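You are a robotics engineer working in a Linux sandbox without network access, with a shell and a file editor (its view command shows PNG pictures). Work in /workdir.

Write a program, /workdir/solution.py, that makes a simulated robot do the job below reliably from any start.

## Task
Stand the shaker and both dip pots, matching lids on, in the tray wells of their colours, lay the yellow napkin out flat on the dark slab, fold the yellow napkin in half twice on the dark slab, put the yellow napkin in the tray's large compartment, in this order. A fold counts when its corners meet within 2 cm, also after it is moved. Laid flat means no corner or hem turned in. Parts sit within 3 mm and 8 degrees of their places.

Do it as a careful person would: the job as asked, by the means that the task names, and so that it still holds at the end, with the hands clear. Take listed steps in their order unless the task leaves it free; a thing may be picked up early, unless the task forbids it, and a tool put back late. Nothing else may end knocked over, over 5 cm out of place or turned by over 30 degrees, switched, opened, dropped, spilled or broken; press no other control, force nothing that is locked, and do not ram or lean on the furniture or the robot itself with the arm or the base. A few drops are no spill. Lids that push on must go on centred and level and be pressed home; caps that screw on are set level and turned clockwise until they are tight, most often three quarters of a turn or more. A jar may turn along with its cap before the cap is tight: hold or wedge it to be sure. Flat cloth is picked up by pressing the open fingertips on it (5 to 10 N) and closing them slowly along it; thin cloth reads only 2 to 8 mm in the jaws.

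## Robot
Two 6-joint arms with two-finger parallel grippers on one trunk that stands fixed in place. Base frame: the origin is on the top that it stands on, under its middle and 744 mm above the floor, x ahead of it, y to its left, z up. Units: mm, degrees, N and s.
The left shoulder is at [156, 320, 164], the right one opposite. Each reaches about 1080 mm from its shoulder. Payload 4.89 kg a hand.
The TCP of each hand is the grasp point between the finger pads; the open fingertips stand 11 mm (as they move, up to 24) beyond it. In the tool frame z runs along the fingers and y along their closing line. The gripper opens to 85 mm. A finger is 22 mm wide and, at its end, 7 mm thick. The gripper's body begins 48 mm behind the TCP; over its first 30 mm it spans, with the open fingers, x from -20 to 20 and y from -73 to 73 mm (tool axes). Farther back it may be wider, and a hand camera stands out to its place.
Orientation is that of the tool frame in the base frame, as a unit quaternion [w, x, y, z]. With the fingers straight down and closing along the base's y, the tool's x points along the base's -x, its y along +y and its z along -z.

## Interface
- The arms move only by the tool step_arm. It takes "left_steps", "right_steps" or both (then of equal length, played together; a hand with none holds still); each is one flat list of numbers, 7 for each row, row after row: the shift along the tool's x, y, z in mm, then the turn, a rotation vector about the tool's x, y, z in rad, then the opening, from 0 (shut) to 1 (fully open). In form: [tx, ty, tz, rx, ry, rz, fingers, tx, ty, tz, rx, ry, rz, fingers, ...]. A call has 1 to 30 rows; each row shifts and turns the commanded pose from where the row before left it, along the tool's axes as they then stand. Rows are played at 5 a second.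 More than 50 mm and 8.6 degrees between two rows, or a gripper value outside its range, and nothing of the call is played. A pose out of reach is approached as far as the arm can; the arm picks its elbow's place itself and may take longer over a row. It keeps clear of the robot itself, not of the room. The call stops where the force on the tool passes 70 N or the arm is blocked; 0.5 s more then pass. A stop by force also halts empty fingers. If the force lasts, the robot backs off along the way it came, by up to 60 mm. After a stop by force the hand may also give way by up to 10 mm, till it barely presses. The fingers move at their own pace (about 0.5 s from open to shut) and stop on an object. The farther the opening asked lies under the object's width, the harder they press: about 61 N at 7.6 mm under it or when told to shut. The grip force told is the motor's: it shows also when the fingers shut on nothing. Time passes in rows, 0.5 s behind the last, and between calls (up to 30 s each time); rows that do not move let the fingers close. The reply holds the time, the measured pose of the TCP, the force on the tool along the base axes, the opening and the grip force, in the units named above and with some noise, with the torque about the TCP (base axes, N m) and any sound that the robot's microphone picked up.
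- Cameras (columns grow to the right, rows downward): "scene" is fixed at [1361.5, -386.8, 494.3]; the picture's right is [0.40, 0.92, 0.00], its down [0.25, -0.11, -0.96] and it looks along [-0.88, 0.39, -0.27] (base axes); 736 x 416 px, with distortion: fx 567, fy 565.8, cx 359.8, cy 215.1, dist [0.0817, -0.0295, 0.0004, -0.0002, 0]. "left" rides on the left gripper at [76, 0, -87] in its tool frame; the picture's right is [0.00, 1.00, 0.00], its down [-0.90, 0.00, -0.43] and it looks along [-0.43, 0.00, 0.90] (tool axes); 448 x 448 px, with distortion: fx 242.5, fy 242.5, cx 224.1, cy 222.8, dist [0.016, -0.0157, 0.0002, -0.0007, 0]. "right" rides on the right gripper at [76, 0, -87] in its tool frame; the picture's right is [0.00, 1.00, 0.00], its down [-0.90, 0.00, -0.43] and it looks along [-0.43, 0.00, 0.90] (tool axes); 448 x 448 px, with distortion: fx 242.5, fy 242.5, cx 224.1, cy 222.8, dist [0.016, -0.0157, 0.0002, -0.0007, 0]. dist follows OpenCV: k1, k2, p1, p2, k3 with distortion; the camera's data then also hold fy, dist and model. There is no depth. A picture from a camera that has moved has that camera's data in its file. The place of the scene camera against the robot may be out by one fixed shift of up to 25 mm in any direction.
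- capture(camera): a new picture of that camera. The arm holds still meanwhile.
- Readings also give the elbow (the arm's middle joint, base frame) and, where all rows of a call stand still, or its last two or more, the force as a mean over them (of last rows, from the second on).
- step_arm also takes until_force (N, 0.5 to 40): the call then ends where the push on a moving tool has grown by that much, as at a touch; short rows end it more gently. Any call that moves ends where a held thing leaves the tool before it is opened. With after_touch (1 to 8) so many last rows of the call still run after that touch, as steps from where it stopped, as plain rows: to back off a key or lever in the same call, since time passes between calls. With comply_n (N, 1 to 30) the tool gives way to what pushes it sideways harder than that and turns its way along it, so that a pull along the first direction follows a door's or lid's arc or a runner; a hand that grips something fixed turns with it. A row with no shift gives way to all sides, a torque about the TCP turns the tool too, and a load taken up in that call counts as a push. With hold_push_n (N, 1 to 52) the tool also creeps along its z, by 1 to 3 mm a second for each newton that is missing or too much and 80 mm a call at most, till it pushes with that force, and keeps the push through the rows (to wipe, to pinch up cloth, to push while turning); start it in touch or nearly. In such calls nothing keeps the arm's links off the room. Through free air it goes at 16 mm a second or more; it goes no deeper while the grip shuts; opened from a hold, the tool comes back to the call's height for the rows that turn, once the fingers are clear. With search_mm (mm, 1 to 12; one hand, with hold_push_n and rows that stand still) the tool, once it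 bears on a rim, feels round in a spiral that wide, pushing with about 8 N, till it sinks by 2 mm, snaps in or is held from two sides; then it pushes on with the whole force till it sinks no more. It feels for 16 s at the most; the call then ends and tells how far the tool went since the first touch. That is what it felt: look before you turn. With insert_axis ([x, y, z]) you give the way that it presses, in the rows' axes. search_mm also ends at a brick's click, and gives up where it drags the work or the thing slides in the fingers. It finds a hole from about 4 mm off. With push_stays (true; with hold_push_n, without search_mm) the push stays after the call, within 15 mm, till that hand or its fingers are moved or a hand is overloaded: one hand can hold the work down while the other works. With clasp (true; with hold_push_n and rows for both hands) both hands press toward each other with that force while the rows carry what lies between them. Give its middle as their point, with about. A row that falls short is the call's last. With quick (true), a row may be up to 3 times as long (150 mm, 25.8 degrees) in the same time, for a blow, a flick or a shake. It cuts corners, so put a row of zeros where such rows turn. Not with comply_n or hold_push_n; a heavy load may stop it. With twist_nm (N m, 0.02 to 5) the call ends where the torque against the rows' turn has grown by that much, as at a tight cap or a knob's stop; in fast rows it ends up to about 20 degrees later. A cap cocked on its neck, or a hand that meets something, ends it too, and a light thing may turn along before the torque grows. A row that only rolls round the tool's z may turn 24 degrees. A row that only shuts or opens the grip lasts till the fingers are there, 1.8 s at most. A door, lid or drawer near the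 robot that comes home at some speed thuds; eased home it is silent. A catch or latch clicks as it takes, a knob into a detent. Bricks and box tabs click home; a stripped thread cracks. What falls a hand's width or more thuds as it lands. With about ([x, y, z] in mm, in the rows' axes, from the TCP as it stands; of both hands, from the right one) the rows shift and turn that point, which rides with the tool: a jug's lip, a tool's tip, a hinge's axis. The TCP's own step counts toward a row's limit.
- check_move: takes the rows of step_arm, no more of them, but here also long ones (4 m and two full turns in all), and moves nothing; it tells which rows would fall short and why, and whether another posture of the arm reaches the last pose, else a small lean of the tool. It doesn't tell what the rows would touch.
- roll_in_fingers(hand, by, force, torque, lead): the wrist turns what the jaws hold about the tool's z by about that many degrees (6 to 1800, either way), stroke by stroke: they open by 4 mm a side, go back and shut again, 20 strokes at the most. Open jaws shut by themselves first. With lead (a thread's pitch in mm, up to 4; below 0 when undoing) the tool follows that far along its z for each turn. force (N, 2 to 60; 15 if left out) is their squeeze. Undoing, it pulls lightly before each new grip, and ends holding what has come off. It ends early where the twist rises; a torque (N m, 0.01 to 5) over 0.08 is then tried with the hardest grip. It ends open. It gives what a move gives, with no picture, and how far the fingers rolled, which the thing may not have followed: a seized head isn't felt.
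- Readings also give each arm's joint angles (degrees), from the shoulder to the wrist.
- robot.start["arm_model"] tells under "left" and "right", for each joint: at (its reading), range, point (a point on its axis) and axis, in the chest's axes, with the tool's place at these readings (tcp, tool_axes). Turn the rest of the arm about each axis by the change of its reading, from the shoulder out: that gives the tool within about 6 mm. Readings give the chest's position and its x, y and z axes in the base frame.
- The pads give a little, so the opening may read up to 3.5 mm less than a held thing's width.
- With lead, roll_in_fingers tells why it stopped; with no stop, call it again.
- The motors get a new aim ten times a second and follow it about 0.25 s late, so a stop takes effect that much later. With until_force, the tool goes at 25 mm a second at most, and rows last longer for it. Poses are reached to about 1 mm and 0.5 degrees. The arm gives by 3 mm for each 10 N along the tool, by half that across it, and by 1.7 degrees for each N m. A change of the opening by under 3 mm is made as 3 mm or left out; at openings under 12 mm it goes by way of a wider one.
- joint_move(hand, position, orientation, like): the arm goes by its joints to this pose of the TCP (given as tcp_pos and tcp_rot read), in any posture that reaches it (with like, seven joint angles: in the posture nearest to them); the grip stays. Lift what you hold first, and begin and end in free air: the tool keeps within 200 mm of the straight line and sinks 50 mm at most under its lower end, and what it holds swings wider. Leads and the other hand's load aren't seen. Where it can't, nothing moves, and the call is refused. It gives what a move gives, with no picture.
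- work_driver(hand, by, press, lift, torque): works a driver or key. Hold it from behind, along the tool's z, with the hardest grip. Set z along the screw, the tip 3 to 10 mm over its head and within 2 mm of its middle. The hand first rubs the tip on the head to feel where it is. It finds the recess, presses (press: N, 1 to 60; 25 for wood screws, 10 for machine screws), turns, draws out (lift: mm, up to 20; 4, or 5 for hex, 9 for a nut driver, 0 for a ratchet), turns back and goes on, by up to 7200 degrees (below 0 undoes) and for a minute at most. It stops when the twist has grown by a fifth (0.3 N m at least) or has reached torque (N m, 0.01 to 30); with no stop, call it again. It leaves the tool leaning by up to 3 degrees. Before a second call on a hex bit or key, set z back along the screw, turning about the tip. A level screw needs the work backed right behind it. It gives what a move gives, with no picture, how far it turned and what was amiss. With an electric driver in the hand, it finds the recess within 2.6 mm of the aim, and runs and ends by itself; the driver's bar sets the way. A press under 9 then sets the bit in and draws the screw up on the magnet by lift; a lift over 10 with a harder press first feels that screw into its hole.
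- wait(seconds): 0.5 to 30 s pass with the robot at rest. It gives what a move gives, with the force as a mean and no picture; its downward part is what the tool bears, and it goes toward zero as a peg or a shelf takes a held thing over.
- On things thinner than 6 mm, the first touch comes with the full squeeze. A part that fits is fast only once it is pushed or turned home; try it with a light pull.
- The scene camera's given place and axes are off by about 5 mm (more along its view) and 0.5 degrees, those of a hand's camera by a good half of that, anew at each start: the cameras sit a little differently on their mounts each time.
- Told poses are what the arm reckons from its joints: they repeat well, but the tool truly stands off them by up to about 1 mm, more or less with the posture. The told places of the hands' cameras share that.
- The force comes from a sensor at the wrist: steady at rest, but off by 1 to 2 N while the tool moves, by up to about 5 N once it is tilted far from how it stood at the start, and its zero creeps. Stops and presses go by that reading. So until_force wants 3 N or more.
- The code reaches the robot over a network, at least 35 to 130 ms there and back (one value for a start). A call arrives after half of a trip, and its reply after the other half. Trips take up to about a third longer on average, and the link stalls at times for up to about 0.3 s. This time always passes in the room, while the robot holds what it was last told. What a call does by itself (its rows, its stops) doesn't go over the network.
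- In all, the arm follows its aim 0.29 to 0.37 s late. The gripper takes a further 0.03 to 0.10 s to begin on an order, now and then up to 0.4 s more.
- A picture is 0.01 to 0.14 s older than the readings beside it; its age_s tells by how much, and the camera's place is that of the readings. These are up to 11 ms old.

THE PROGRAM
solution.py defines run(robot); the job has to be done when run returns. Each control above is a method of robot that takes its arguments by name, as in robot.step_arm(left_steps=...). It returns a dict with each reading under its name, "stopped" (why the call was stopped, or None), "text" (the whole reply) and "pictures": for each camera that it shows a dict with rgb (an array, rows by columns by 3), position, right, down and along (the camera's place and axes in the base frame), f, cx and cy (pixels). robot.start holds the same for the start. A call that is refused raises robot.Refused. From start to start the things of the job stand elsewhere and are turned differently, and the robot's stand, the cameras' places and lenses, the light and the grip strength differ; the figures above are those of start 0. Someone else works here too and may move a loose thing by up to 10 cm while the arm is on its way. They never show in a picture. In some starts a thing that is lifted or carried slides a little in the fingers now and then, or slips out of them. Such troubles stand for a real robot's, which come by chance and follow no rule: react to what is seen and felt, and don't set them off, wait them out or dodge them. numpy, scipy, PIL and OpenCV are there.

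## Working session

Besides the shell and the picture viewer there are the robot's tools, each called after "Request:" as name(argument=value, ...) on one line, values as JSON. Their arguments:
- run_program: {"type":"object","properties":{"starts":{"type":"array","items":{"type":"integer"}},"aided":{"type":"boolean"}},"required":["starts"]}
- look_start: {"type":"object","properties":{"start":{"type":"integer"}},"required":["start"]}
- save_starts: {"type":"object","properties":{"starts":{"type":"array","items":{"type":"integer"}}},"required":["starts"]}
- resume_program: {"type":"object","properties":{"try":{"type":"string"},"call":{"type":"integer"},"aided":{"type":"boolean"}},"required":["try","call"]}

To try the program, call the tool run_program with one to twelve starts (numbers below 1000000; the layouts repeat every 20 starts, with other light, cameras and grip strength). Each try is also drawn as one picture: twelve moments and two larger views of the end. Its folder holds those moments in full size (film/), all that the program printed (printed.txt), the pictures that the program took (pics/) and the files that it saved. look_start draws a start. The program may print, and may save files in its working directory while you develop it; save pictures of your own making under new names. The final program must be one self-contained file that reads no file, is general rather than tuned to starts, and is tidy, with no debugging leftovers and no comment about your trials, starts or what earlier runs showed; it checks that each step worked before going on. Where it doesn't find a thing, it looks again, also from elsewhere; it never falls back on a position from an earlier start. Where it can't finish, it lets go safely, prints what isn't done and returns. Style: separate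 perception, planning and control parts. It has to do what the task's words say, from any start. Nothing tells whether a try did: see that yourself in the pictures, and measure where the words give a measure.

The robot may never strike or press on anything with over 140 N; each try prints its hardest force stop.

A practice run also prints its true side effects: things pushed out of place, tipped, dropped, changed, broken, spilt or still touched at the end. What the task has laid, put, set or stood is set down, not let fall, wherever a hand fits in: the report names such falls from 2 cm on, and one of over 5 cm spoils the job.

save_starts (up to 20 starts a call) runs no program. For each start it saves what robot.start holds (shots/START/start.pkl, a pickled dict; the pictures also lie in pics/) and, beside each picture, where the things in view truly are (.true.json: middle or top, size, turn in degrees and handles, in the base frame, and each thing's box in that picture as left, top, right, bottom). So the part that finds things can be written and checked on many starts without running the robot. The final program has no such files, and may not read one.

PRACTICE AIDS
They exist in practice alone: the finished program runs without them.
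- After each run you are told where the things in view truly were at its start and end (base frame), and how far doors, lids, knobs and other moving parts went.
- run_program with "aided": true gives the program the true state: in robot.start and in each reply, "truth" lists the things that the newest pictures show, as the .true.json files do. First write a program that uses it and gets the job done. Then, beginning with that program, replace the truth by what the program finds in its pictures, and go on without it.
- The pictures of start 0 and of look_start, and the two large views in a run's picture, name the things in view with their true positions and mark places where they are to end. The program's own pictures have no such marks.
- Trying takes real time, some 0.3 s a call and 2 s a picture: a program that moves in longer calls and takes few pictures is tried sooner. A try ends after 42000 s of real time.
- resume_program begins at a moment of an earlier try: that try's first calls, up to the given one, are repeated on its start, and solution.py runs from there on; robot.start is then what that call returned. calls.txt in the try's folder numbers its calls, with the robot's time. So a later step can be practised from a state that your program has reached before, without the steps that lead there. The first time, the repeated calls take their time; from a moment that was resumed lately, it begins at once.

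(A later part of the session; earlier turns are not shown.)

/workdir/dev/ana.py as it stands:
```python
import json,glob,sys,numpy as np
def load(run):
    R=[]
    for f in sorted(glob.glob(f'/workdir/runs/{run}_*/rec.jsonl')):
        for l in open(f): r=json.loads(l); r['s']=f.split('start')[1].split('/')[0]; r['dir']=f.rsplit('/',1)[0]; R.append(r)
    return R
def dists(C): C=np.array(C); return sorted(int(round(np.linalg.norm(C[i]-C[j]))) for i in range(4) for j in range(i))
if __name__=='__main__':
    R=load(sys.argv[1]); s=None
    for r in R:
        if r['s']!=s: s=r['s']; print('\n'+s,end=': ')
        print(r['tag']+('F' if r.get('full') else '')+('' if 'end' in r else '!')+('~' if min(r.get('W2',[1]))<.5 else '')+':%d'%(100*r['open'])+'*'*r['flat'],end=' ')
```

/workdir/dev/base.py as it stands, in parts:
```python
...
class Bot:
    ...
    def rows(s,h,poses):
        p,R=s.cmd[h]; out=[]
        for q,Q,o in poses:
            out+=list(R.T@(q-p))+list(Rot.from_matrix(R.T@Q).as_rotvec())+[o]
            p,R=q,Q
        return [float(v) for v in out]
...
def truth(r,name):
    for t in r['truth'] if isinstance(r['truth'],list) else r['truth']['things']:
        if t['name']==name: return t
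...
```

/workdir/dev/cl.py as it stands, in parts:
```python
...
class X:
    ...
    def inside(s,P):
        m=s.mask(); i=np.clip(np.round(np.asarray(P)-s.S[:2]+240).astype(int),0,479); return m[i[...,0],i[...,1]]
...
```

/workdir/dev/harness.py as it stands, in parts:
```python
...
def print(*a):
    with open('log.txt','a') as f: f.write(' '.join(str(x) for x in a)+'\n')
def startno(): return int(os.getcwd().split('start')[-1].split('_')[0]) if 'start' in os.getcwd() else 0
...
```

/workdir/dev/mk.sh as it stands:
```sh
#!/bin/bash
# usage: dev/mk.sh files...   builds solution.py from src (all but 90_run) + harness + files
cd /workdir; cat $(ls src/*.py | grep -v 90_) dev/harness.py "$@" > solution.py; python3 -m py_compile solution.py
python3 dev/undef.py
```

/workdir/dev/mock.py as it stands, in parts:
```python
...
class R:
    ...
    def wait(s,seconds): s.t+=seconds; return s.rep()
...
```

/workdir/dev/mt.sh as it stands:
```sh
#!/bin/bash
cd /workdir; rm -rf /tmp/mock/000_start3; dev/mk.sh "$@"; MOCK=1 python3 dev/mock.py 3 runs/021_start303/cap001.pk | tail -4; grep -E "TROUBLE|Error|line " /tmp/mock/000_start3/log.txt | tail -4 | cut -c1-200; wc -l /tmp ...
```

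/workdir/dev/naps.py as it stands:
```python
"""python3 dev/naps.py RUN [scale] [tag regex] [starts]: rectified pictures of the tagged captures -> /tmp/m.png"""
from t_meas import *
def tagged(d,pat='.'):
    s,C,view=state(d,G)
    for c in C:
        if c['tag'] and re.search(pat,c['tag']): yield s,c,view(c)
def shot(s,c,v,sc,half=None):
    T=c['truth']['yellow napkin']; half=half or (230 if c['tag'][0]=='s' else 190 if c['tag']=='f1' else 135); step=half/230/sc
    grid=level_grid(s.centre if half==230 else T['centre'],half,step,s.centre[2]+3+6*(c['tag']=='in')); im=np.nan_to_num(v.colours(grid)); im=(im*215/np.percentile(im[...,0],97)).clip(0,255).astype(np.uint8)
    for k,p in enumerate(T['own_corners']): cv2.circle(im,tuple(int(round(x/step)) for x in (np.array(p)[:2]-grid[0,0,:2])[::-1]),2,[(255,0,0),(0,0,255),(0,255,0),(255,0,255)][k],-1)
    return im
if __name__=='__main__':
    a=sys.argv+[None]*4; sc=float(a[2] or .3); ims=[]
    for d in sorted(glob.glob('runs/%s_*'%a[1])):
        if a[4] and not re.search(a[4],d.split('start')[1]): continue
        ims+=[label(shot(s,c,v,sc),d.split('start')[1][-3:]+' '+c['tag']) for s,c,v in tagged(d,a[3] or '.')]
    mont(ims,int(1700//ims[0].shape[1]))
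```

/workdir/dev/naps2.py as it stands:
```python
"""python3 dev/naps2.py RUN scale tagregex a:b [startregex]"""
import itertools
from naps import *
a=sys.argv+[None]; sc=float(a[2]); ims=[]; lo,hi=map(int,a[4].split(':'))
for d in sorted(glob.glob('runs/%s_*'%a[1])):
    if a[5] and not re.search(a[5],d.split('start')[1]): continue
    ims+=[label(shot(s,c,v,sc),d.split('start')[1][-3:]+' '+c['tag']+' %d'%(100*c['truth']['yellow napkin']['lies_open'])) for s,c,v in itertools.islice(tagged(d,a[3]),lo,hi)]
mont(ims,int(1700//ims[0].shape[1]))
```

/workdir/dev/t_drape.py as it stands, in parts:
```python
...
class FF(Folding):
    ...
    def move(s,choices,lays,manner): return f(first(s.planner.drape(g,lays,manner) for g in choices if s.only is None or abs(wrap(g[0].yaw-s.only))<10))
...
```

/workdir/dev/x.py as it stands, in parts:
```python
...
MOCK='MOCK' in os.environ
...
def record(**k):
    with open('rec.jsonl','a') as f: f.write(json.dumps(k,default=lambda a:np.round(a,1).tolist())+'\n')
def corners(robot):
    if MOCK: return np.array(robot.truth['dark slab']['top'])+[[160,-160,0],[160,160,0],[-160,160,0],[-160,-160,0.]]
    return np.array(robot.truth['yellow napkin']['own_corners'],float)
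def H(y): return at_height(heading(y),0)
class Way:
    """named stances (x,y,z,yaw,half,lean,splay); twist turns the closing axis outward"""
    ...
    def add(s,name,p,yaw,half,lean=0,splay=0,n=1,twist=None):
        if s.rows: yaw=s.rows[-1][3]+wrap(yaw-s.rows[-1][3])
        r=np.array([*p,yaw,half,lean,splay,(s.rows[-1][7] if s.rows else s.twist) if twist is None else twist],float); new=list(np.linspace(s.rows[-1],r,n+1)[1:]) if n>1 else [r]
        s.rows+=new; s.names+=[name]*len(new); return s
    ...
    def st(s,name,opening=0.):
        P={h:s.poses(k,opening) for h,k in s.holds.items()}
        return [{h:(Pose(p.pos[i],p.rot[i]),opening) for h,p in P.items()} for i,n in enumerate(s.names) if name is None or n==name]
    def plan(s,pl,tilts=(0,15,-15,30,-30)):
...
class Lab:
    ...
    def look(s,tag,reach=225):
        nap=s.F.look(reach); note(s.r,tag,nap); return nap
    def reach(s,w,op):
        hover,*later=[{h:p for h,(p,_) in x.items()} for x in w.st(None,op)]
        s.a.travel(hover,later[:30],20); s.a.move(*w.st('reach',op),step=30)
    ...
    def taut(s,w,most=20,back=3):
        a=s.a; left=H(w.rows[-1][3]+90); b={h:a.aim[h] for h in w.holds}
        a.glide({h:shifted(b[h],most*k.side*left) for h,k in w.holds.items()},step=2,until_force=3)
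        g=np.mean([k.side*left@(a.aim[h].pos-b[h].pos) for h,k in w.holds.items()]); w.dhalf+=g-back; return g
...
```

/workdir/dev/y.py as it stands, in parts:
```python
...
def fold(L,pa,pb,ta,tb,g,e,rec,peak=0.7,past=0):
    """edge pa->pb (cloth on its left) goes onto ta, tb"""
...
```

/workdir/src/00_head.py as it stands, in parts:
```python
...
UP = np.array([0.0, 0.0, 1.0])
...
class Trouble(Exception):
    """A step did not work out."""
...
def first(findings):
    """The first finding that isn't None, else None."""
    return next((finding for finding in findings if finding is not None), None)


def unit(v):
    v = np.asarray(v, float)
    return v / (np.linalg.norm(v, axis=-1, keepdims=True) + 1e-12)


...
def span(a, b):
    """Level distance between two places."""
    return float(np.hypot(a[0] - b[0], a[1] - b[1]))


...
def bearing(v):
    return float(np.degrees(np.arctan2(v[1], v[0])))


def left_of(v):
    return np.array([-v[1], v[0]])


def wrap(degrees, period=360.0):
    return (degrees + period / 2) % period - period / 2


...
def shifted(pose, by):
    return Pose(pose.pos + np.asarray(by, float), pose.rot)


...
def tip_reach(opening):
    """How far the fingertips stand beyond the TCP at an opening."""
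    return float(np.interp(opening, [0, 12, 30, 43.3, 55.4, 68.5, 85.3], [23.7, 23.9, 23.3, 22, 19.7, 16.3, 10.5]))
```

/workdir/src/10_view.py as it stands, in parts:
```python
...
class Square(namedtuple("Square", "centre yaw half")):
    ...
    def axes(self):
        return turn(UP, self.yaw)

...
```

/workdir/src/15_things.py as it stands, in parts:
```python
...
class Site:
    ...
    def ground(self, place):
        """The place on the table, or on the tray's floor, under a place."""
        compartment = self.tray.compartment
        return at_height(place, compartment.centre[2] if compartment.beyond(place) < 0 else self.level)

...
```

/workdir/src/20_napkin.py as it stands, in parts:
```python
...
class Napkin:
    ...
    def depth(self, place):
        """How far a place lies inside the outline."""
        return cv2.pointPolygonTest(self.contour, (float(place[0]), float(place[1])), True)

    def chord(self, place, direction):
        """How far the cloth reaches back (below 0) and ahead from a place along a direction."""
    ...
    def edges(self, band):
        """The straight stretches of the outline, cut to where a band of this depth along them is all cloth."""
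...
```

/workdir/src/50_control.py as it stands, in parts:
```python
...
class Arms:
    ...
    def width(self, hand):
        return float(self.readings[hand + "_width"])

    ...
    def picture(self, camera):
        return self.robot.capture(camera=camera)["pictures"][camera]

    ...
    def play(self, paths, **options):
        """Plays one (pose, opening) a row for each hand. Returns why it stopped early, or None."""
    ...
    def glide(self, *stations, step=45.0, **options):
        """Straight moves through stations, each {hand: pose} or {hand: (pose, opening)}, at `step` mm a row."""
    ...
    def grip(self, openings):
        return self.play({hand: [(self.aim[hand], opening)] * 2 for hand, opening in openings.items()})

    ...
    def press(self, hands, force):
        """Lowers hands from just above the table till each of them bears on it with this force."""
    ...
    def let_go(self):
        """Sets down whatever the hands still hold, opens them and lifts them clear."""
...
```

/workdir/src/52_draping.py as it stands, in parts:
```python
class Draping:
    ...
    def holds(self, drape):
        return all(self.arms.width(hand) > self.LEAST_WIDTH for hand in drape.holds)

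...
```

View /tmp/m.png

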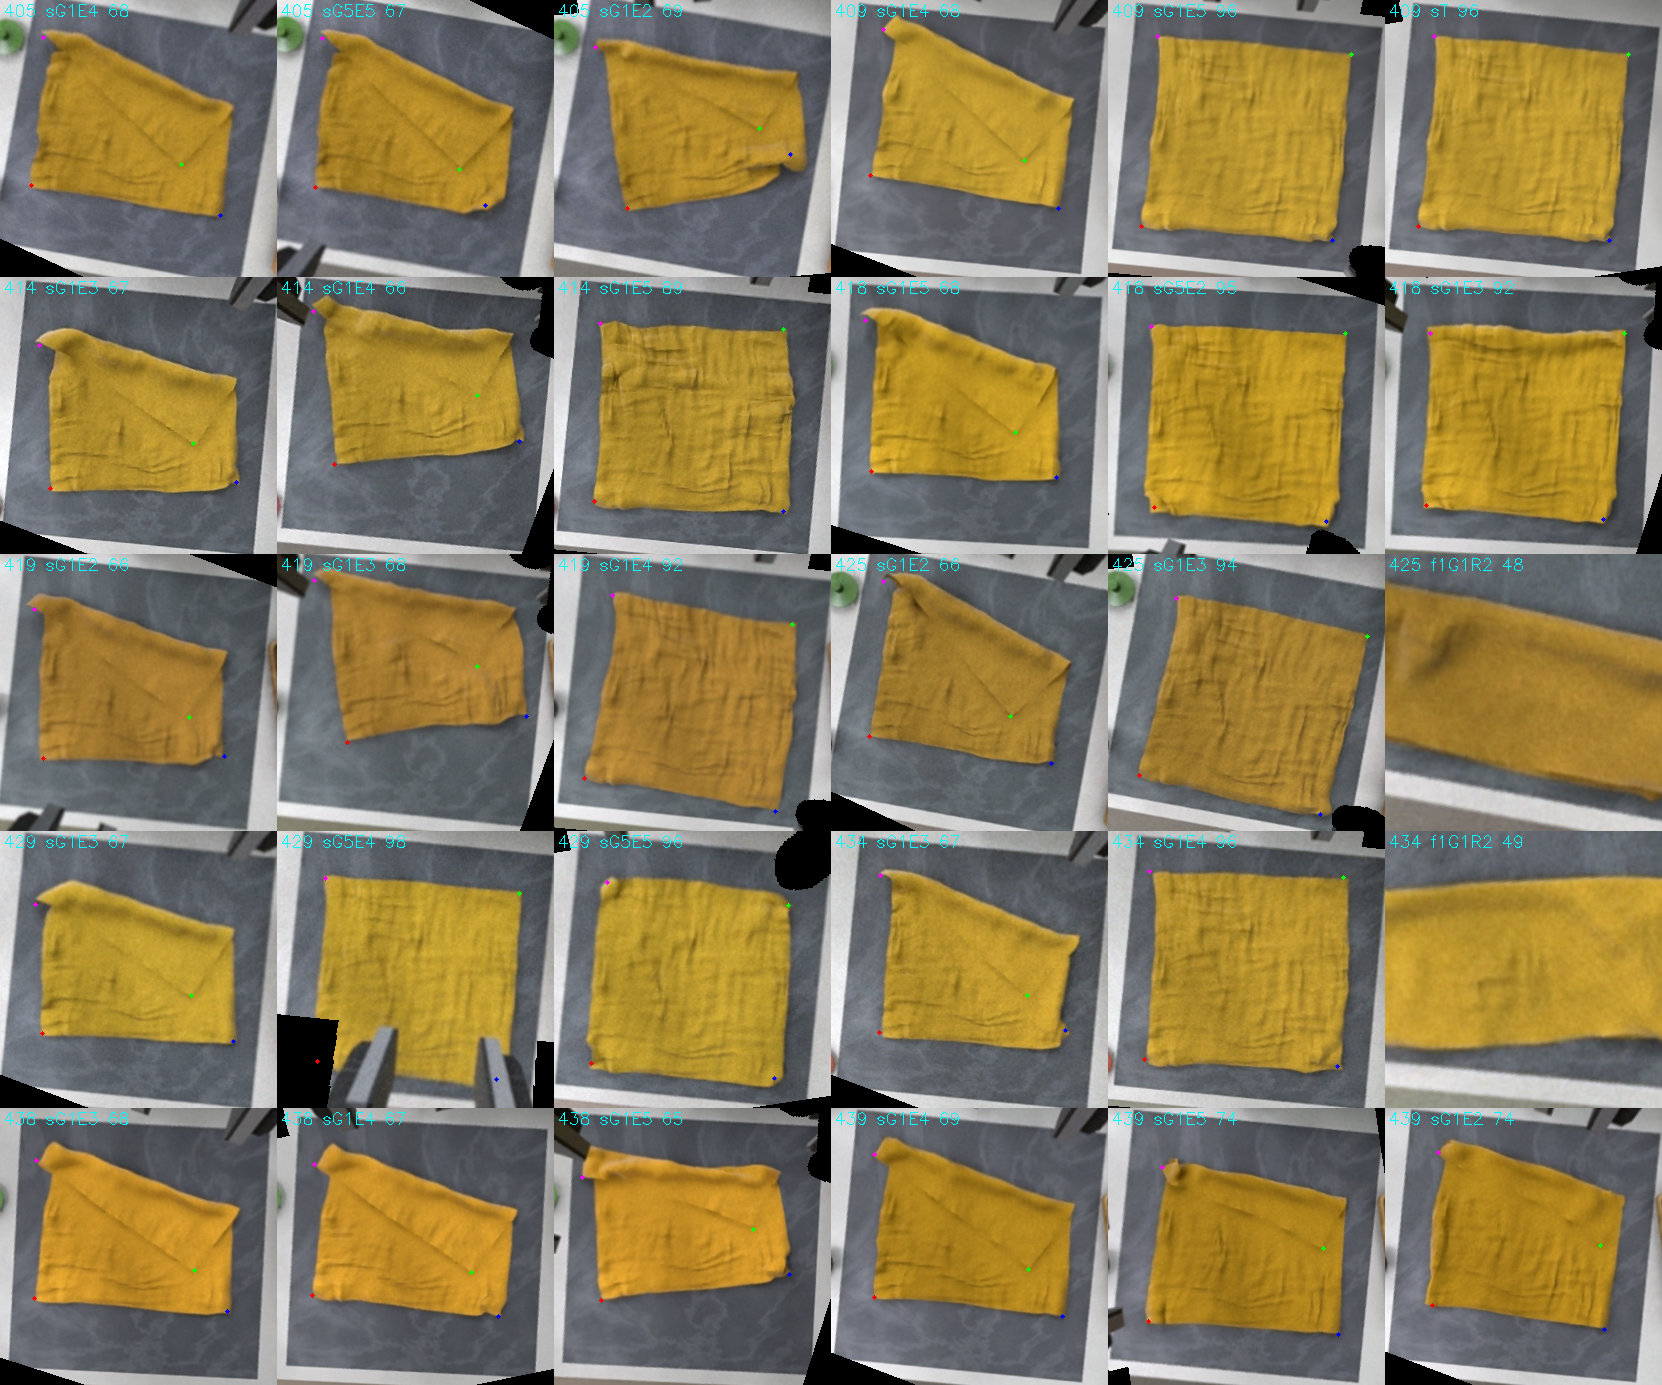

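```bash
cd /workdir && grep -h -B2 "passed its limit" runs/024_*/log.txt | grep -v TROUBLE | cut -c1-200 | head -24; python3 - <<'E'
import re,glob,collections,numpy as np
D=collections.defaultdict(list)
for f in glob.glob('runs/024_*/log.txt'):
    for w,g in re.findall(r' w([\d.]+) g(\d+)',open(f).read()):
        if float(w)<8: D[round(float(w)*2)/2].append(int(g))
for w in sorted(D): print(w,len(D[w]),np.percentile(D[w],[5,50,95]))
E
python3 - <<'E'
import sys; sys.path.insert(0,'/workdir/dev')
from ana import *
for r in load('024'):
    if r['op'] in('f1','f2','carry'): print(r['s'],r['tag'],r['W'],r.get('W2'),dists(r['C0']),dists(r['C1']))
E
```

```text
  #155 t303.8 step L [234.0, 165.4, 18.6] F[0.0, -0.2, 3.3] w41.6 g0 R [177.4, -68.7, 18.6] F[0.6, -0.1, 0.2] w42.0 g0  
  #156 t305.1 step L [234.4, 165.2, 18.5] F[-0.2, 0.1, 5.9] w42.0 g0 R [177.5, -68.5, 18.3] F[0.0, -0.6, 4.7] w42.0 g1  
  #157 t306.4 step L [254.5, 159.7, 21.1] F[0.8, -1.1, 1.1] w1.6 g0 R [198.2, -73.8, 20.5] F[1.3, 1.2, 1.1] w2.0 g30 stopped in row 2 (right hand): the force on the tool passed its limit at 107 N (the
--
  #320 t635.9 step L [190.0, 147.6, 18.2] F[-0.3, 0.3, 4.8] w42.0 g1 R [164.1, -68.9, 18.2] F[-0.8, -1.3, 3.4] w42.0 g0  
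  #321 t637.1 step L [190.0, 147.5, 18.2] F[-0.2, 0.1, 4.6] w42.0 g1 R [164.3, -68.8, 18.2] F[-1.0, -1.9, 4.8] w42.4 g1  
  #322 t638.1 step L [197.9, 145.9, 21.4] F[-0.2, -0.6, 0.6] w1.6 g10 R [172.8, -70.8, 21.7] F[0.6, 0.1, 2.5] w2.0 g30 stopped in row 2 (right hand): the force on the tool passed its limit at 143 N (t
  #323 t639.2 step L [197.9, 145.8, 21.1] F[0.0, -0.2, 1.9] w1.6 g10 R [173.0, -71.1, 20.0] F[2.5, 3.2, 3.5] w2.0 g30 stopped in row 1 (right hand): the force on the tool passed its limit at 120 N (th
  #324 t639.9 step L [197.9, 145.8, 21.4] F[0.1, -0.7, 0.1] w1.6 g10 R [173.2, -70.6, 20.0] F[0.7, 0.0, 2.9] w2.0 g30 stopped in row 1 (right hand): the force on the tool passed its limit at 70 N (the
--
  #580 t1166.9 step L [265.8, 151.2, 18.8] F[0.4, 0.1, 3.1] w41.6 g0 R [203.2, -107.9, 18.5] F[0.5, -0.2, -0.1] w42.4 g0  
  #581 t1168.1 step L [266.1, 151.1, 18.5] F[0.6, 0.5, 5.5] w42.0 g0 R [203.6, -107.7, 18.1] F[-0.2, -0.5, 5.9] w42.8 g0  
  #582 t1169.3 step L [283.8, 146.1, 20.7] F[0.3, -1.5, 1.1] w2.0 g30 R [221.5, -113.1, 20.5] F[1.0, 0.9, 2.1] w1.6 g27 stopped in row 2 (right hand): the force on the tool passed its limit at 103 N (
--
  #502 t1035.2 step L [338.3, 140.9, 18.1] F[0.2, 0.7, 6.8] w41.6 g0 R [400.3, 55.3, 18.4] F[-2.3, -0.7, 8.3] w41.9 g0  
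  #503 t1036.5 step L [338.3, 140.9, 18.2] F[0.6, 0.3, 3.9] w41.6 g1 R [400.3, 55.3, 18.4] F[-2.1, -1.2, 7.7] w41.9 g0  
  #504 t1037.6 step L [352.6, 151.8, 19.8] F[2.0, -0.2, 3.1] w0.0 g55 R [412.2, 62.6, 19.8] F[-0.7, 0.4, 2.6] w0.0 g55 stopped in row 2 (left hand): the force on the tool passed its limit at 70 N (the
--
  #622 t1307.8 step L [268.3, 83.0, 15.0] F[-0.3, -0.7, 0.4] w41.7 g0 R [287.6, -59.4, 13.4] F[0.2, -0.8, 4.9] w42.0 g0  
  #623 t1309.1 step L [268.5, 83.0, 14.3] F[-0.9, -0.7, 4.5] w41.7 g0 R [288.0, -59.1, 13.1] F[0.5, -1.1, 5.6] w42.0 g0  
  #624 t1310.2 step L [282.3, 85.9, 18.2] F[-0.7, 0.0, 7.0] w2.0 g84 R [302.8, -57.4, 15.9] F[0.4, -0.2, 1.3] w2.0 g83 stopped in row 2 (left hand): the force on the tool passed its limit at 76 N (the
0.0 39 [19. 51. 58.]
1.0 28 [64.35 72.5  84.  ]
1.5 1389 [24. 64. 84.]
2.0 1675 [11. 32. 84.]
2.5 285 [ 4. 30. 65.]
3.0 74 [ 5.   10.   67.45]
3.5 4 [ 3.45  6.   12.8 ]
4.0 25 [ 7. 23. 26.]
4.5 5 [ 3.2  4.  13.6]
5.0 2 [6.2 8.  9.8]
5.5 1 [17. 17. 17.]
6.0 5 [28.  28.  51.2]
7.0 7 [17.  18.  28.5]
7.5 2 [ 1.6 16.  30.4]
8.0 1 [28. 28. 28.]
418 f1G1R2 [2.0, 2.0] [2.0, 2.0] [311, 312, 323, 328, 447, 454] [23, 28, 320, 321, 322, 325]
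418 f1G1R3 [2.0, 1.6] [2.0, 1.6] [310, 315, 319, 322, 446, 449] [10, 21, 307, 315, 322, 329]
418 f2R0 [2.0, 2.4] [2.0, 2.4] [10, 21, 307, 315, 322, 329] [21, 31, 37, 45, 47, 65]
419 f1G1R4 [1.5, 1.9] [1.5, 1.9] [308, 309, 318, 320, 438, 450] [26, 34, 311, 315, 317, 323]
425 f1G1R2 [1.7, 1.7] [1.7, 1.7] [303, 307, 309, 323, 432, 446] [21, 24, 316, 316, 321, 322]
425 f2R3 [1.7, 2.0] [1.7, 2.3] [21, 24, 316, 316, 321, 322] [17, 25, 28, 34, 39, 43]
425 cK1 [2.0] [2.0] [17, 25, 28, 34, 39, 43] [11, 20, 40, 46, 52, 60]
425 f1G5R2 [1.7, 1.7] [2.0, 1.7] [302, 309, 313, 313, 430, 444] [39, 80, 283, 287, 315, 317]
434 f1G1R2 [1.6, 1.6] [1.6, 1.6] [314, 314, 321, 324, 449, 451] [15, 18, 306, 310, 315, 319]
434 f2R4 [1.6, 1.9] [1.6, 2.4] [15, 18, 306, 310, 315, 319] [19, 39, 45, 52, 72, 81]
434 f1G1R3 [1.6, 1.6] [1.6, 1.6] [309, 310, 310, 313, 429, 449] [10, 17, 299, 301, 308, 309]
434 f2R0 [1.6, 2.4] [1.6, 2.4] [10, 17, 299, 301, 308, 309] [4, 7, 9, 22, 29, 30]
434 cK3 [2.4] [2.4] [4, 7, 9, 22, 29, 30] [7, 14, 18, 20, 34, 35]
434 cK0 [2.4] [2.4] [7, 14, 18, 20, 34, 35] [19, 77, 78, 96, 101, 142]
```

```bash
cd /workdir && sed -i "s/190 if c\['tag'\]=='f1'/190 if c['tag'][:2]=='f1'/" dev/naps.py && python3 dev/naps2.py 024 0.7 '^[fc]' 0:20
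```

```text
(no output)
```

View /tmp/m.png

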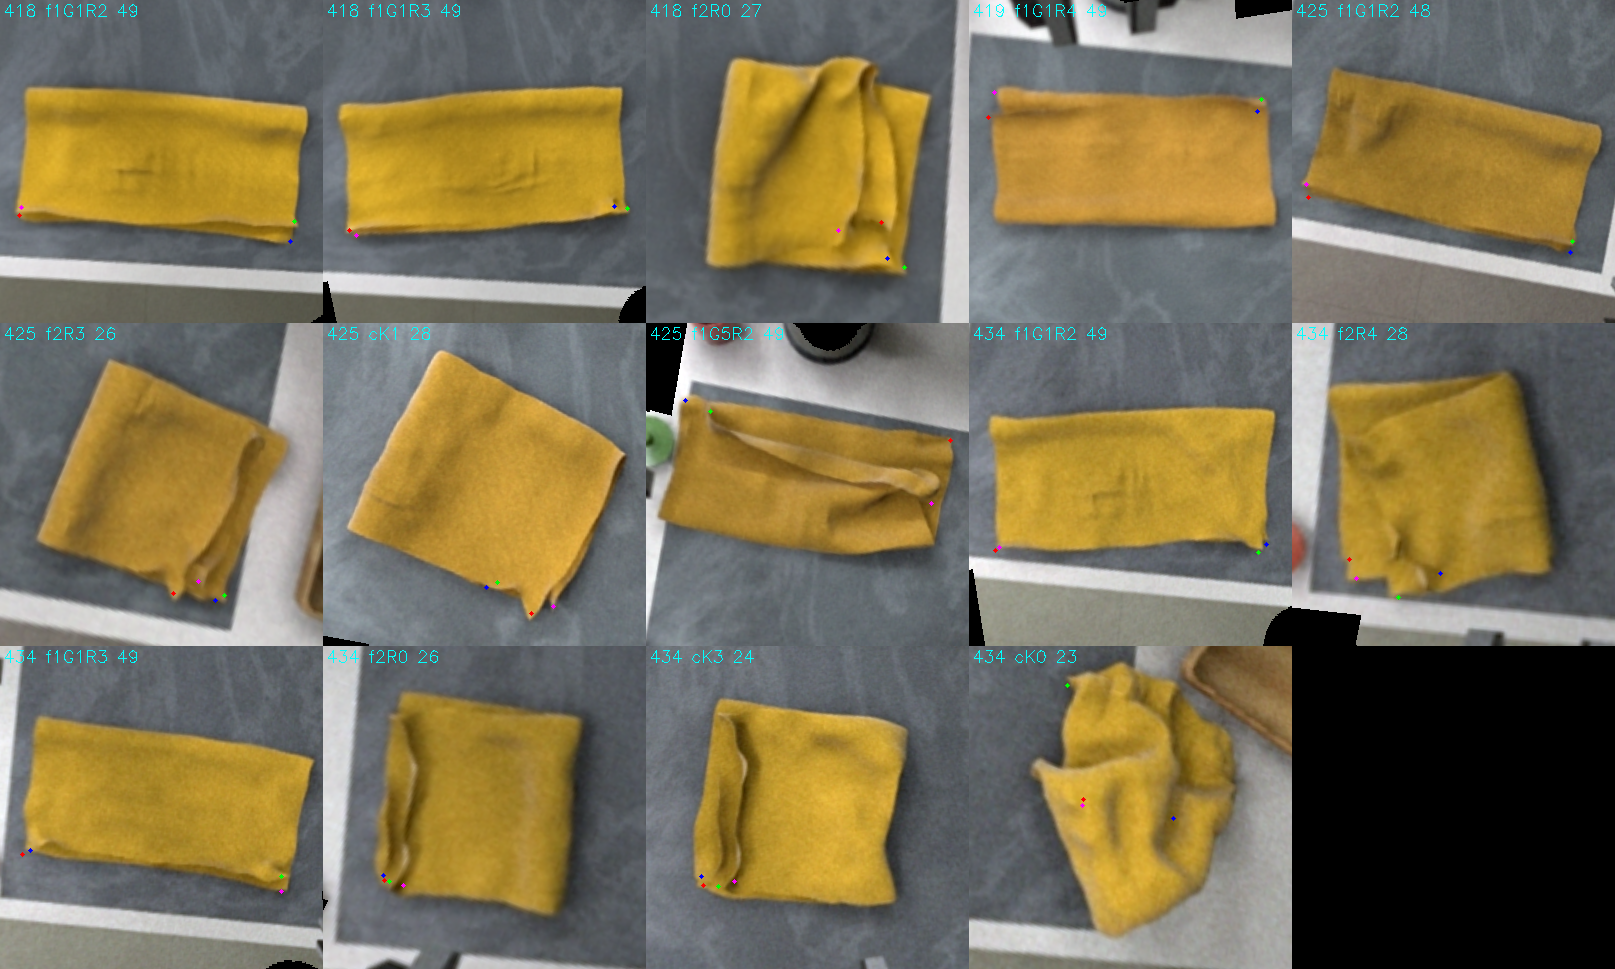

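```bash
cd /workdir; grep -l "passed its limit" runs/0{1,2}*/log.txt | tr '\n' ' '
```

```text
runs/013_start29/log.txt runs/023_start354/log.txt runs/023_start358/log.txt runs/023_start359/log.txt runs/023_start378/log.txt runs/024_start405/log.txt runs/024_start425/log.txt runs/024_start439/log.txt 
```

```bash
cd /workdir
for s in 429 409; do grep "^>" runs/024_start$s/log.txt | sed -n 2,6p; done; sed -n 1,60p src/10_view.py; grep -c "cap" runs/024_start4*/log.txt | tr '\n' ' '
```

```text
> sG1E3 open 0.67 top 28 D [104, 215, 255, 300] vis [325, 262, 318, 183] [30, 0, 4, 0] 264
> sG5E4 open 0.98 top 12 D [299, 306, 311, 324] vis [318, 309, 325, 328] [1, 10, 14, 2] 320
> sG5E5 open 0.96 top 13 D [289, 302, 303, 306] vis [314, 320, 327, 321] [18, 9, 13, 13] 319
> sG1E2 open 0.96 top 13 D [303, 304, 304, 309] vis [324, 312, 320, 317] [15, 4, 3, 16] 319
> sG1E3 open 0.97 top 15 D [305, 306, 310, 315] vis [324, 316, 314, 324] [12, 5, 3, 7] 321
> sG1E4 open 0.68 top 19 D [99] vis [321, 264, 313, 174] [2, 0, 5, 0] 262
> sG1E5 open 0.96 top 12 D [311, 317, 318, 324] vis [310, 314, 319, 312] [2, 1, 11, 2] 315
> sT open 0.96 top 12 D [311, 317, 318, 324] vis [311, 314, 319, 312] [1, 1, 11, 2] 315
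> sG1E4 open 0.96 top 16 D [316, 320, 321, 323] vis [320, 304, 317, 303] [0, 0, 7, 2] 313
> sG5E5 open 0.98 top 15 D [287, 289, 305, 327] vis [319, 316, 313, 318] [7, 8, 22, 2] 316


# ======================================================================================
# Perception: pictures
# ======================================================================================

class Camera:
    """The geometry of a picture. `mount` corrects the camera's place (mm) and axes (degrees), along its own axes."""

    def __init__(self, picture, mount=(0.0,) * 6):
        axes = np.stack([picture["right"], picture["down"], picture["along"]], -1).astype(float)
        self.origin = np.asarray(picture["position"], float) + axes @ mount[:3]
        self.axes = axes @ Rotation.from_rotvec(np.radians(mount[3:])).as_matrix()
        self.focal = np.array([picture["f"], picture.get("fy", picture["f"])], float)
        self.centre = np.array([picture["cx"], picture["cy"]], float)
        self.distortion = np.array(picture.get("dist", np.zeros(5)), float)

    def pixels(self, places):
        x, y, z = np.moveaxis((places - self.origin) @ self.axes, -1, 0)
        x, y = x / np.maximum(z, 1e-3), y / np.maximum(z, 1e-3)
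        k1, k2, p1, p2, k3 = self.distortion
        r2 = np.minimum(x * x + y * y, 2.2)
        gain = 1 + r2 * (k1 + r2 * (k2 + r2 * k3)) + 2 * np.clip(p1 * y + p2 * x, -0.1, 0.1)
        return np.stack([x * gain + p2 * r2, y * gain + p1 * r2], -1) * self.focal + self.centre

    def on_level(self, pixels, z):
        """The places at a height that pixels look at."""
        lens = np.array([[self.focal[0], 0, self.centre[0]], [0, self.focal[1], self.centre[1]], [0, 0, 1]])
        flat = cv2.undistortPoints(np.reshape(pixels, (-1, 1, 2)).astype(float), lens, self.distortion)[:, 0]
        rays = np.c_[flat, np.ones(len(flat))] @ self.axes.T
        return self.origin + rays * ((z - self.origin[2]) / np.minimum(rays[:, 2:], -1e-3))

    def pixel_size(self, place):
        return np.linalg.norm(place - self.origin) / self.focal[0]


class View(Camera):
    """A hand camera's picture, balanced by the colour `white`, with the open gripper and `robot_parts` blanked."""

    def __init__(self, picture, mount=(0.0,) * 6, white=1.0, robot_parts=None):
        super().__init__(picture, mount)
        self.rgb = (np.asarray(picture["rgb"]) / white).astype(np.float32)
        pixels = np.stack(np.indices(self.rgb.shape[:2])[::-1], -1)
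        x, y = np.moveaxis((pixels - self.centre) / self.focal, -1, 0)
        self.rgb[y > np.interp(abs(x), [0.27, 0.3, 0.55, 0.8], [0.58, 0.1, 0.1, 0.3])] = np.nan
        if robot_parts is not None:
            coarse = pixels[2::4, 2::4]
            ends = self.on_level(coarse, 50.0)
            gaps = gap(capsules([(self.origin + 0 * ends, ends, 3)]), robot_parts).reshape(coarse.shape[:2])
            self.rgb[cv2.resize(gaps, self.rgb.shape[1::-1]) < 0] = np.nan

    def colours(self, places):
        """The colours seen at a two-dimensional array of places; NaN where they aren't shown."""
        pixels = np.clip(self.pixels(places), -9, 9999).astype(np.float32)
        return cv2.remap(self.rgb, pixels, None, cv2.INTER_LINEAR, borderValue=(np.nan,) * 3)


def level_grid(centre, half, step, z):
    """Places on a level grid: x grows with the rows and y with the columns."""
    xs, ys = (np.arange(-reach, reach + step / 2, step) for reach in np.broadcast_to(half, 2))
runs/024_start405/log.txt:38 runs/024_start409/log.txt:36 runs/024_start414/log.txt:39 runs/024_start418/log.txt:34 runs/024_start419/log.txt:34 runs/024_start425/log.txt:33 runs/024_start429/log.txt:34 runs/024_start434/log.txt:40 runs/024_start438/log.txt:32 runs/024_start439/log.txt:35 
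```

```bash
cd /workdir && python3 - <<'E'
import sys; sys.path.insert(0,'/workdir/dev')
from ana import *
import itertools
R=load('024')
for s,g in itertools.groupby(R,lambda r:r['s']):
    g=list(g); print(s,[(r['g']+r['e'],round(r.get('taut',-1)),round(2*r.get('end',[0]*5)[4]),dists(r['C1'])[:4]) for r in g[:2]])
E
sed -n 18,42p runs/024_start409/log.txt | cut -c1-170
```

```text
405 [('G1E4', 5, 147, [106, 249, 252, 313]), ('G5E5', -1, 0, [75, 242, 248, 285])]
409 [('G1E4', 2, 145, [99, 245, 257, 318]), ('G1E5', 6, 285, [312, 317, 319, 324])]
414 [('G1E3', 5, 150, [96, 239, 250, 304]), ('G1E4', 4, 273, [104, 259, 264, 308])]
418 [('G1E5', 4, 149, [102, 249, 253, 309]), ('G5E2', 7, 251, [288, 302, 315, 323])]
419 [('G1E2', 2, 148, [87, 249, 253, 301]), ('G1E3', 11, 273, [117, 251, 277, 301])]
425 [('G1E2', 0, 148, [103, 237, 260, 306]), ('G1E3', 5, 266, [303, 307, 309, 323])]
429 [('G1E3', 4, 149, [104, 215, 256, 301]), ('G5E4', 11, 258, [299, 306, 311, 324])]
434 [('G1E3', 9, 149, [87, 254, 262, 310]), ('G1E4', 7, 263, [314, 314, 321, 324])]
438 [('G1E3', 2, 148, [89, 229, 270, 320]), ('G1E4', -1, 0, [87, 218, 267, 312])]
439 [('G1E4', 2, 147, [97, 238, 262, 316]), ('G1E5', 13, 218, [144, 257, 300, 315])]
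  #17 t28.1 step L [299.3, 130.1, 13.6] F[-0.4, 0.2, 5.9] w42.5 g1 R [441.5, 145.0, 15.2] F[-1.1, -0.7, 3.3] w42.2 g0  
  #18 t29.3 step L [299.3, 130.1, 13.6] F[-0.3, 0.2, 5.9] w42.5 g1 R [441.5, 145.1, 15.1] F[-1.6, -0.8, 5.5] w42.2 g0  
  #19 t30.6 step L [299.3, 130.1, 13.6] F[-0.5, 0.4, 6.0] w42.5 g0 R [441.5, 145.1, 15.2] F[-1.1, -1.0, 3.7] w42.2 g0  
  #20 t32.2 step L [301.9, 109.6, 15.8] F[1.2, 1.9, 5.1] w2.0 g51 R [444.1, 124.4, 17.1] F[-2.1, 0.6, 4.7] w2.0 g51  
  #21 t33.3 step L [301.4, 110.0, 33.9] F[1.4, 0.2, 0.0] w2.0 g51 R [443.9, 123.5, 36.5] F[-1.4, -0.3, -1.0] w2.0 g50  
  #22 t38.7 step L [230.6, -168.1, 363.3] F[2.2, 0.0, -0.2] w2.0 g50 R [374.7, -184.0, 363.1] F[-2.5, 0.2, -0.4] w2.0 g51  
  #23 t40.0 step L [229.5, -167.6, 363.5] F[3.3, -0.2, -0.5] w2.0 g51 R [376.3, -184.2, 363.1] F[-2.5, 0.1, -0.3] w2.0 g51 stopped in row 4 (right hand): the force on the
  #24 t46.9 step L [259.9, 109.6, 49.4] F[0.7, -0.2, 0.1] w2.0 g51 R [405.4, 94.4, 50.7] F[-2.9, 1.9, 0.1] w2.0 g51  
  #25 t47.7 step L [260.7, 122.2, 36.0] F[1.3, 0.0, 0.0] w2.0 g51 R [406.6, 106.5, 36.9] F[-2.5, 2.1, 0.0] w2.0 g51  
  #26 t49.1 step L [263.5, 147.3, 18.5] F[1.7, -0.1, 0.9] w2.0 g51 R [410.3, 132.1, 20.5] F[-2.9, 1.3, 3.0] w2.0 g51  
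  #27 t51.2 step L [263.4, 147.0, 23.8] F[-0.9, 0.4, -0.2] w29.9 g0 R [409.2, 130.9, 24.8] F[-0.6, 1.7, -0.6] w29.9 g0  
  #28 t52.7 step L [266.8, 177.1, 25.8] F[-0.8, 0.4, 0.1] w29.9 g0 R [412.0, 160.6, 27.1] F[-0.6, 2.2, 0.1] w29.9 g0  
  #29 t54.1 step L [268.5, 187.1, 157.7] F[0.1, -0.2, -0.2] w29.9 g0 R [411.3, 172.3, 160.2] F[-0.7, -0.1, -0.7] w29.9 g0  
  #30 t57.7 step L [462.4, 389.3, 366.9] F[-0.1, -0.1, -0.2] w29.9 g0  
  #31 t60.3 step R [253.7, 48.7, 421.2] F[0.5, 0.7, 1.3] w29.9 g0  
  #32 cap004 right
tag 4 sG1E4
> sG1E4 open 0.68 top 19 D [99] vis [321, 264, 313, 174] [2, 0, 5, 0] 262
  #33 t63.5 step R [495.5, -163.9, 415.7] F[-0.5, 0.7, 0.3] w29.9 g0  
  #34 t66.0 step L [415.0, 176.2, 156.6] F[0.2, 0.3, 0.0] w29.9 g0  
  #35 t68.4 step R [358.4, -134.3, 157.3] F[0.5, 0.2, 0.7] w29.9 g0  
  #37 t70.5 step L [412.4, 160.7, 15.3] F[0.6, 0.1, 0.5] w42.2 g0 R [360.7, -120.1, 15.7] F[-0.3, -0.2, 0.0] w42.2 g0  
  #38 t71.6 wait L [412.5, 160.7, 15.7] F[0.5, -0.1, 0.5] w42.2 g0 R [360.9, -120.0, 16.1] F[-0.1, -0.3, 0.3] w42.2 g0  
  #39 t72.8 step L [412.4, 160.7, 13.6] F[0.8, 0.0, 0.6] w42.2 g0 R [361.1, -119.7, 14.3] F[-0.2, 0.3, 0.0] w42.2 g0  
  #40 t74.0 step L [412.7, 160.7, 13.2] F[0.0, 0.6, 4.8] w42.2 g1 R [361.3, -119.7, 13.8] F[-0.5, -0.6, 4.3] w42.2 g1  
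```

```bash
cd /workdir && cat > dev/z.py <<'E'
def begin(L,pa,pb,g,out=None):
    """g: pin, ins, gap (outer finger's distance outside), shut, steps"""
    op=g['pin']+g.get('gap',8); back=g['pin']-op/2; yaw=bearing(pb-pa)-90 if out is None else out; half=span(pa,pb)/2-g['ins'] if out is None else 0
    m=L.site.ground((pa+pb)[:2]/2)-back*H(yaw); m2=m-op/2*H(yaw); h2=max(half-g.get('slack',1.5),0)
    w=Way().add('reach',m+145*UP,yaw,half+15*(half>0)).add('reach',m+45*UP,yaw,half).add('reach',m+4*UP,yaw,half).add('up',m2+25*UP,yaw,h2)
    w.op,w.m,w.half,w.yaw,w.depth,w.g=op,m2,h2,yaw,g['pin'],g; return w
def follow(L,stations,step):
    for _ in range(3):
        stopped=L.a.glide(*stations,step=step)
        if not stopped: return
        if 'limit' in stopped or 'left the tool' not in stopped: break
        stations=stations[np.argmin([sum(np.linalg.norm(p.pos-L.a.aim[h].pos) for h,(p,_) in x.items()) for x in stations]):]
    raise Trouble(stopped)
def take(L,w,rec):
    a=L.a; g=w.g; op=w.op; L.reach(w,op); a.press(list(w.holds),g.get('force',5))
    def row(h,o,up=0): return shifted(a.aim[h],-(tip_reach(o)-tip_reach(op))*a.aim[h].rot[:,2]-(op-o)/2*H(w.yaw)+up*UP),o
    n=g['steps']; O=np.linspace(op,g['shut'],n+1)[1:]
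    stopped=a.play({h:[row(h,o,0.7*(o<9)*(n>1)) for o in O]+[row(h,g['shut'],1.5)] for h in w.holds})
    if stopped and 'limit' in stopped: rec['spike']=1
    else:
        a.glide(*w.st('up',g['shut']),step=12); rec.update(W=[a.width(h) for h in w.holds],GF=[a.readings[h+'_grip_force'] for h in w.holds],sides=[k.side for k in w.holds.values()],tilts=[k.tilt for k in w.holds.values()])
        if g['shut']==0 and min(rec['W'])>0.6: return True
        if g['shut']:
            a.picture(list(w.holds)[0]); print('tag',L.r.npic,'w%d'%g['shut']); C=corners(L.r); z=[C[np.linalg.norm(C-a.aim[h].pos,axis=1).argmin(),2]-L.site.level for h in w.holds]; rec['z']=z
            if min(z)>4 or MOCK: return True
        a.glide({h:shifted(a.aim[h],-12*UP) for h in w.holds})
    a.grip({h:30 for h in w.holds}); return False
def release(L,w,e,rec):
    A=L.a; o=e['open']; follow(L,w.st('down',w.g['shut']),10); rec.update(end=w.rows[len(w.names)-1-w.names[::-1].index('down')],W2=[A.width(h) for h in w.holds],GF2=[A.readings[h+'_grip_force'] for h in w.holds],dhalf=w.dhalf)
    A.glide(*w.st('down',o)[-1:]*3); A.move(*w.st('out',o),step=10); A.move(*w.st('leave',o))
def relay(L,make,e,length,rec,yaws=None,centre=None,run=40,taut=False,high=60):
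    sl=L.sl; lean=e['lean']
    def way(y):
        w=make(); hg=length-w.depth; f=H(y); end=(sl.centre+12*sl.axes()[:,0] if centre is None else centre)+(hg-length/2)*f; h=w.half
        w.add('lift',w.m+(80 if h else hg+40)*UP-(40 if h else min(hg/2,70))*H(w.yaw),w.yaw,h).add('lift',end-(hg+run)*f+(hg+high)*UP,y,h,n=8).add('hang',end-(hg+run)*f+(hg+20)*UP,y,h)
        w.add('sweep',end-(hg+run-10)*f+(hg+2)*UP,y,h).add('sweep',end-(hg+run-70)*f+(hg-30)*UP,y,h).add('sweep',end-25*f+(18+e['z']*.6)*UP,y,h,lean,n=2).add('down',end+e['z']*UP,y,h,lean)
        return w.add('out',end+e['fw']*f+(e['z']+e['up'])*UP,y,h,lean).add('leave',end+30*f+145*UP,y,h).plan(L.pl)
    y0=make().yaw; w=first(way(y) for y in sorted(sl.yaw+np.arange(0,360,90) if yaws is None else yaws,key=lambda y:abs(wrap(y-y0)))[:3])
    if w is None: return False
    if take(L,w,rec):
        s=w.g['shut']; follow(L,w.st('lift',s),35)
        if taut: rec['taut']=L.taut(w)
        follow(L,w.st('hang',s)*5+w.st('sweep',s),20 if length>200 else 12); release(L,w,e,rec); L.lead=w.rows[-1][3]
    return True
def done(L,tag,rec,reach=225):
    nap=L.look(tag,reach); t=L.r.truth['yellow napkin']; record(**rec,tag=tag,C1=corners(L.r),Q=nap.corners(),open=t['lies_open'],top=t['top_z']-L.sl.centre[2],pic=L.r.npic,t=L.r.last['time']); return nap
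def ccw(Q): return Q if left_of((Q[1]-Q[0])[:2])@(Q[2]-Q[0])[:2]>0 else Q[::-1]
def ordered(a,b,inside): return (a,b) if left_of((b-a)[:2])@(inside[:2]-a[:2])>0 else (b,a)
E
cat > dev/e33.py <<'E'
def main(robot):
    L=Lab(robot); nap=L.look('s0'); R=L.rng; ch=lambda *a:a[R.integers(len(a))]
    E4=dict(lean=-25,open=30,z=8,fw=30,up=2)
    e=max([e for e in nap.edges(50) if 130<span(e.start,e.end)<350],key=lambda e:span(e.start,e.end)+200*e.square.sum()); g=dict(pin=35,ins=13,shut=0,steps=6); rec=dict(op='p1',g=g,e=E4)
    relay(L,lambda:begin(L,e.start,e.end,g),E4,322,rec); nap=done(L,'s1',rec); hem=(0,1); k=0
    style=[(0,6),(2,6),(3,6),(1,6),(2.5,1),(0,1)][startno()//20%6]
    while robot.last['time']<760:
        try:
            C=corners(robot); rec=dict(op='p',C0=C,hem=hem,k=k); k+=1
            g=dict(pin=ch(34,34,38),ins=ch(24,40,56) if k<8 else ch(8,13,24),shut=style[0],steps=style[1]); e=dict(lean=ch(0,-25,-45),open=30,z=ch(8,20),fw=30,up=2); rec.update(g=g,e=e)
            if span(*C[list(hem)])>285 and max(nap.depth(p) for p in C[list(hem)])<25:
                a,b=ordered(*C[list(hem)],nap.centre); u=unit((b-a)[:2]); n=left_of(u)
                a,b=[p[:2]+(40+nap.chord(p[:2]+s*max(g['ins'],20)*u+40*n,n)[0]+1.5)*n for p,s in((a,1),(b,-1))]
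            else:
                x=max([x for x in nap.edges(50) if 130<span(x.start,x.end)<350],key=lambda x:span(x.start,x.end)+100*x.square.sum()+R.uniform(0,50)); a,b=x.start,x.end; g.update(ins=max(13,min(30,span(a,b)/2-90)),shut=0); rec['op']='fix'
            if not relay(L,lambda:begin(L,a,b,g),e,322,rec): print('no plan'); robot.wait(seconds=10); continue
            nap=done(L,'s%d_%d_%d'%(g['ins'],-e['lean'],e['z']),rec)
            if 'end' in rec: hem=tuple((i+2)%4 for i in hem)
            elif style[0]: style=(style[0]-.5,style[1])
        except Trouble as t:
            print('TROUBLE',t); L.a.let_go(); nap=L.look('sT')
E
timeout 500 dev/mt.sh dev/x.py dev/z.py dev/e33.py
```

```text
mock done 3 766
15 /tmp/mock/000_start3/rec.jsonl
```

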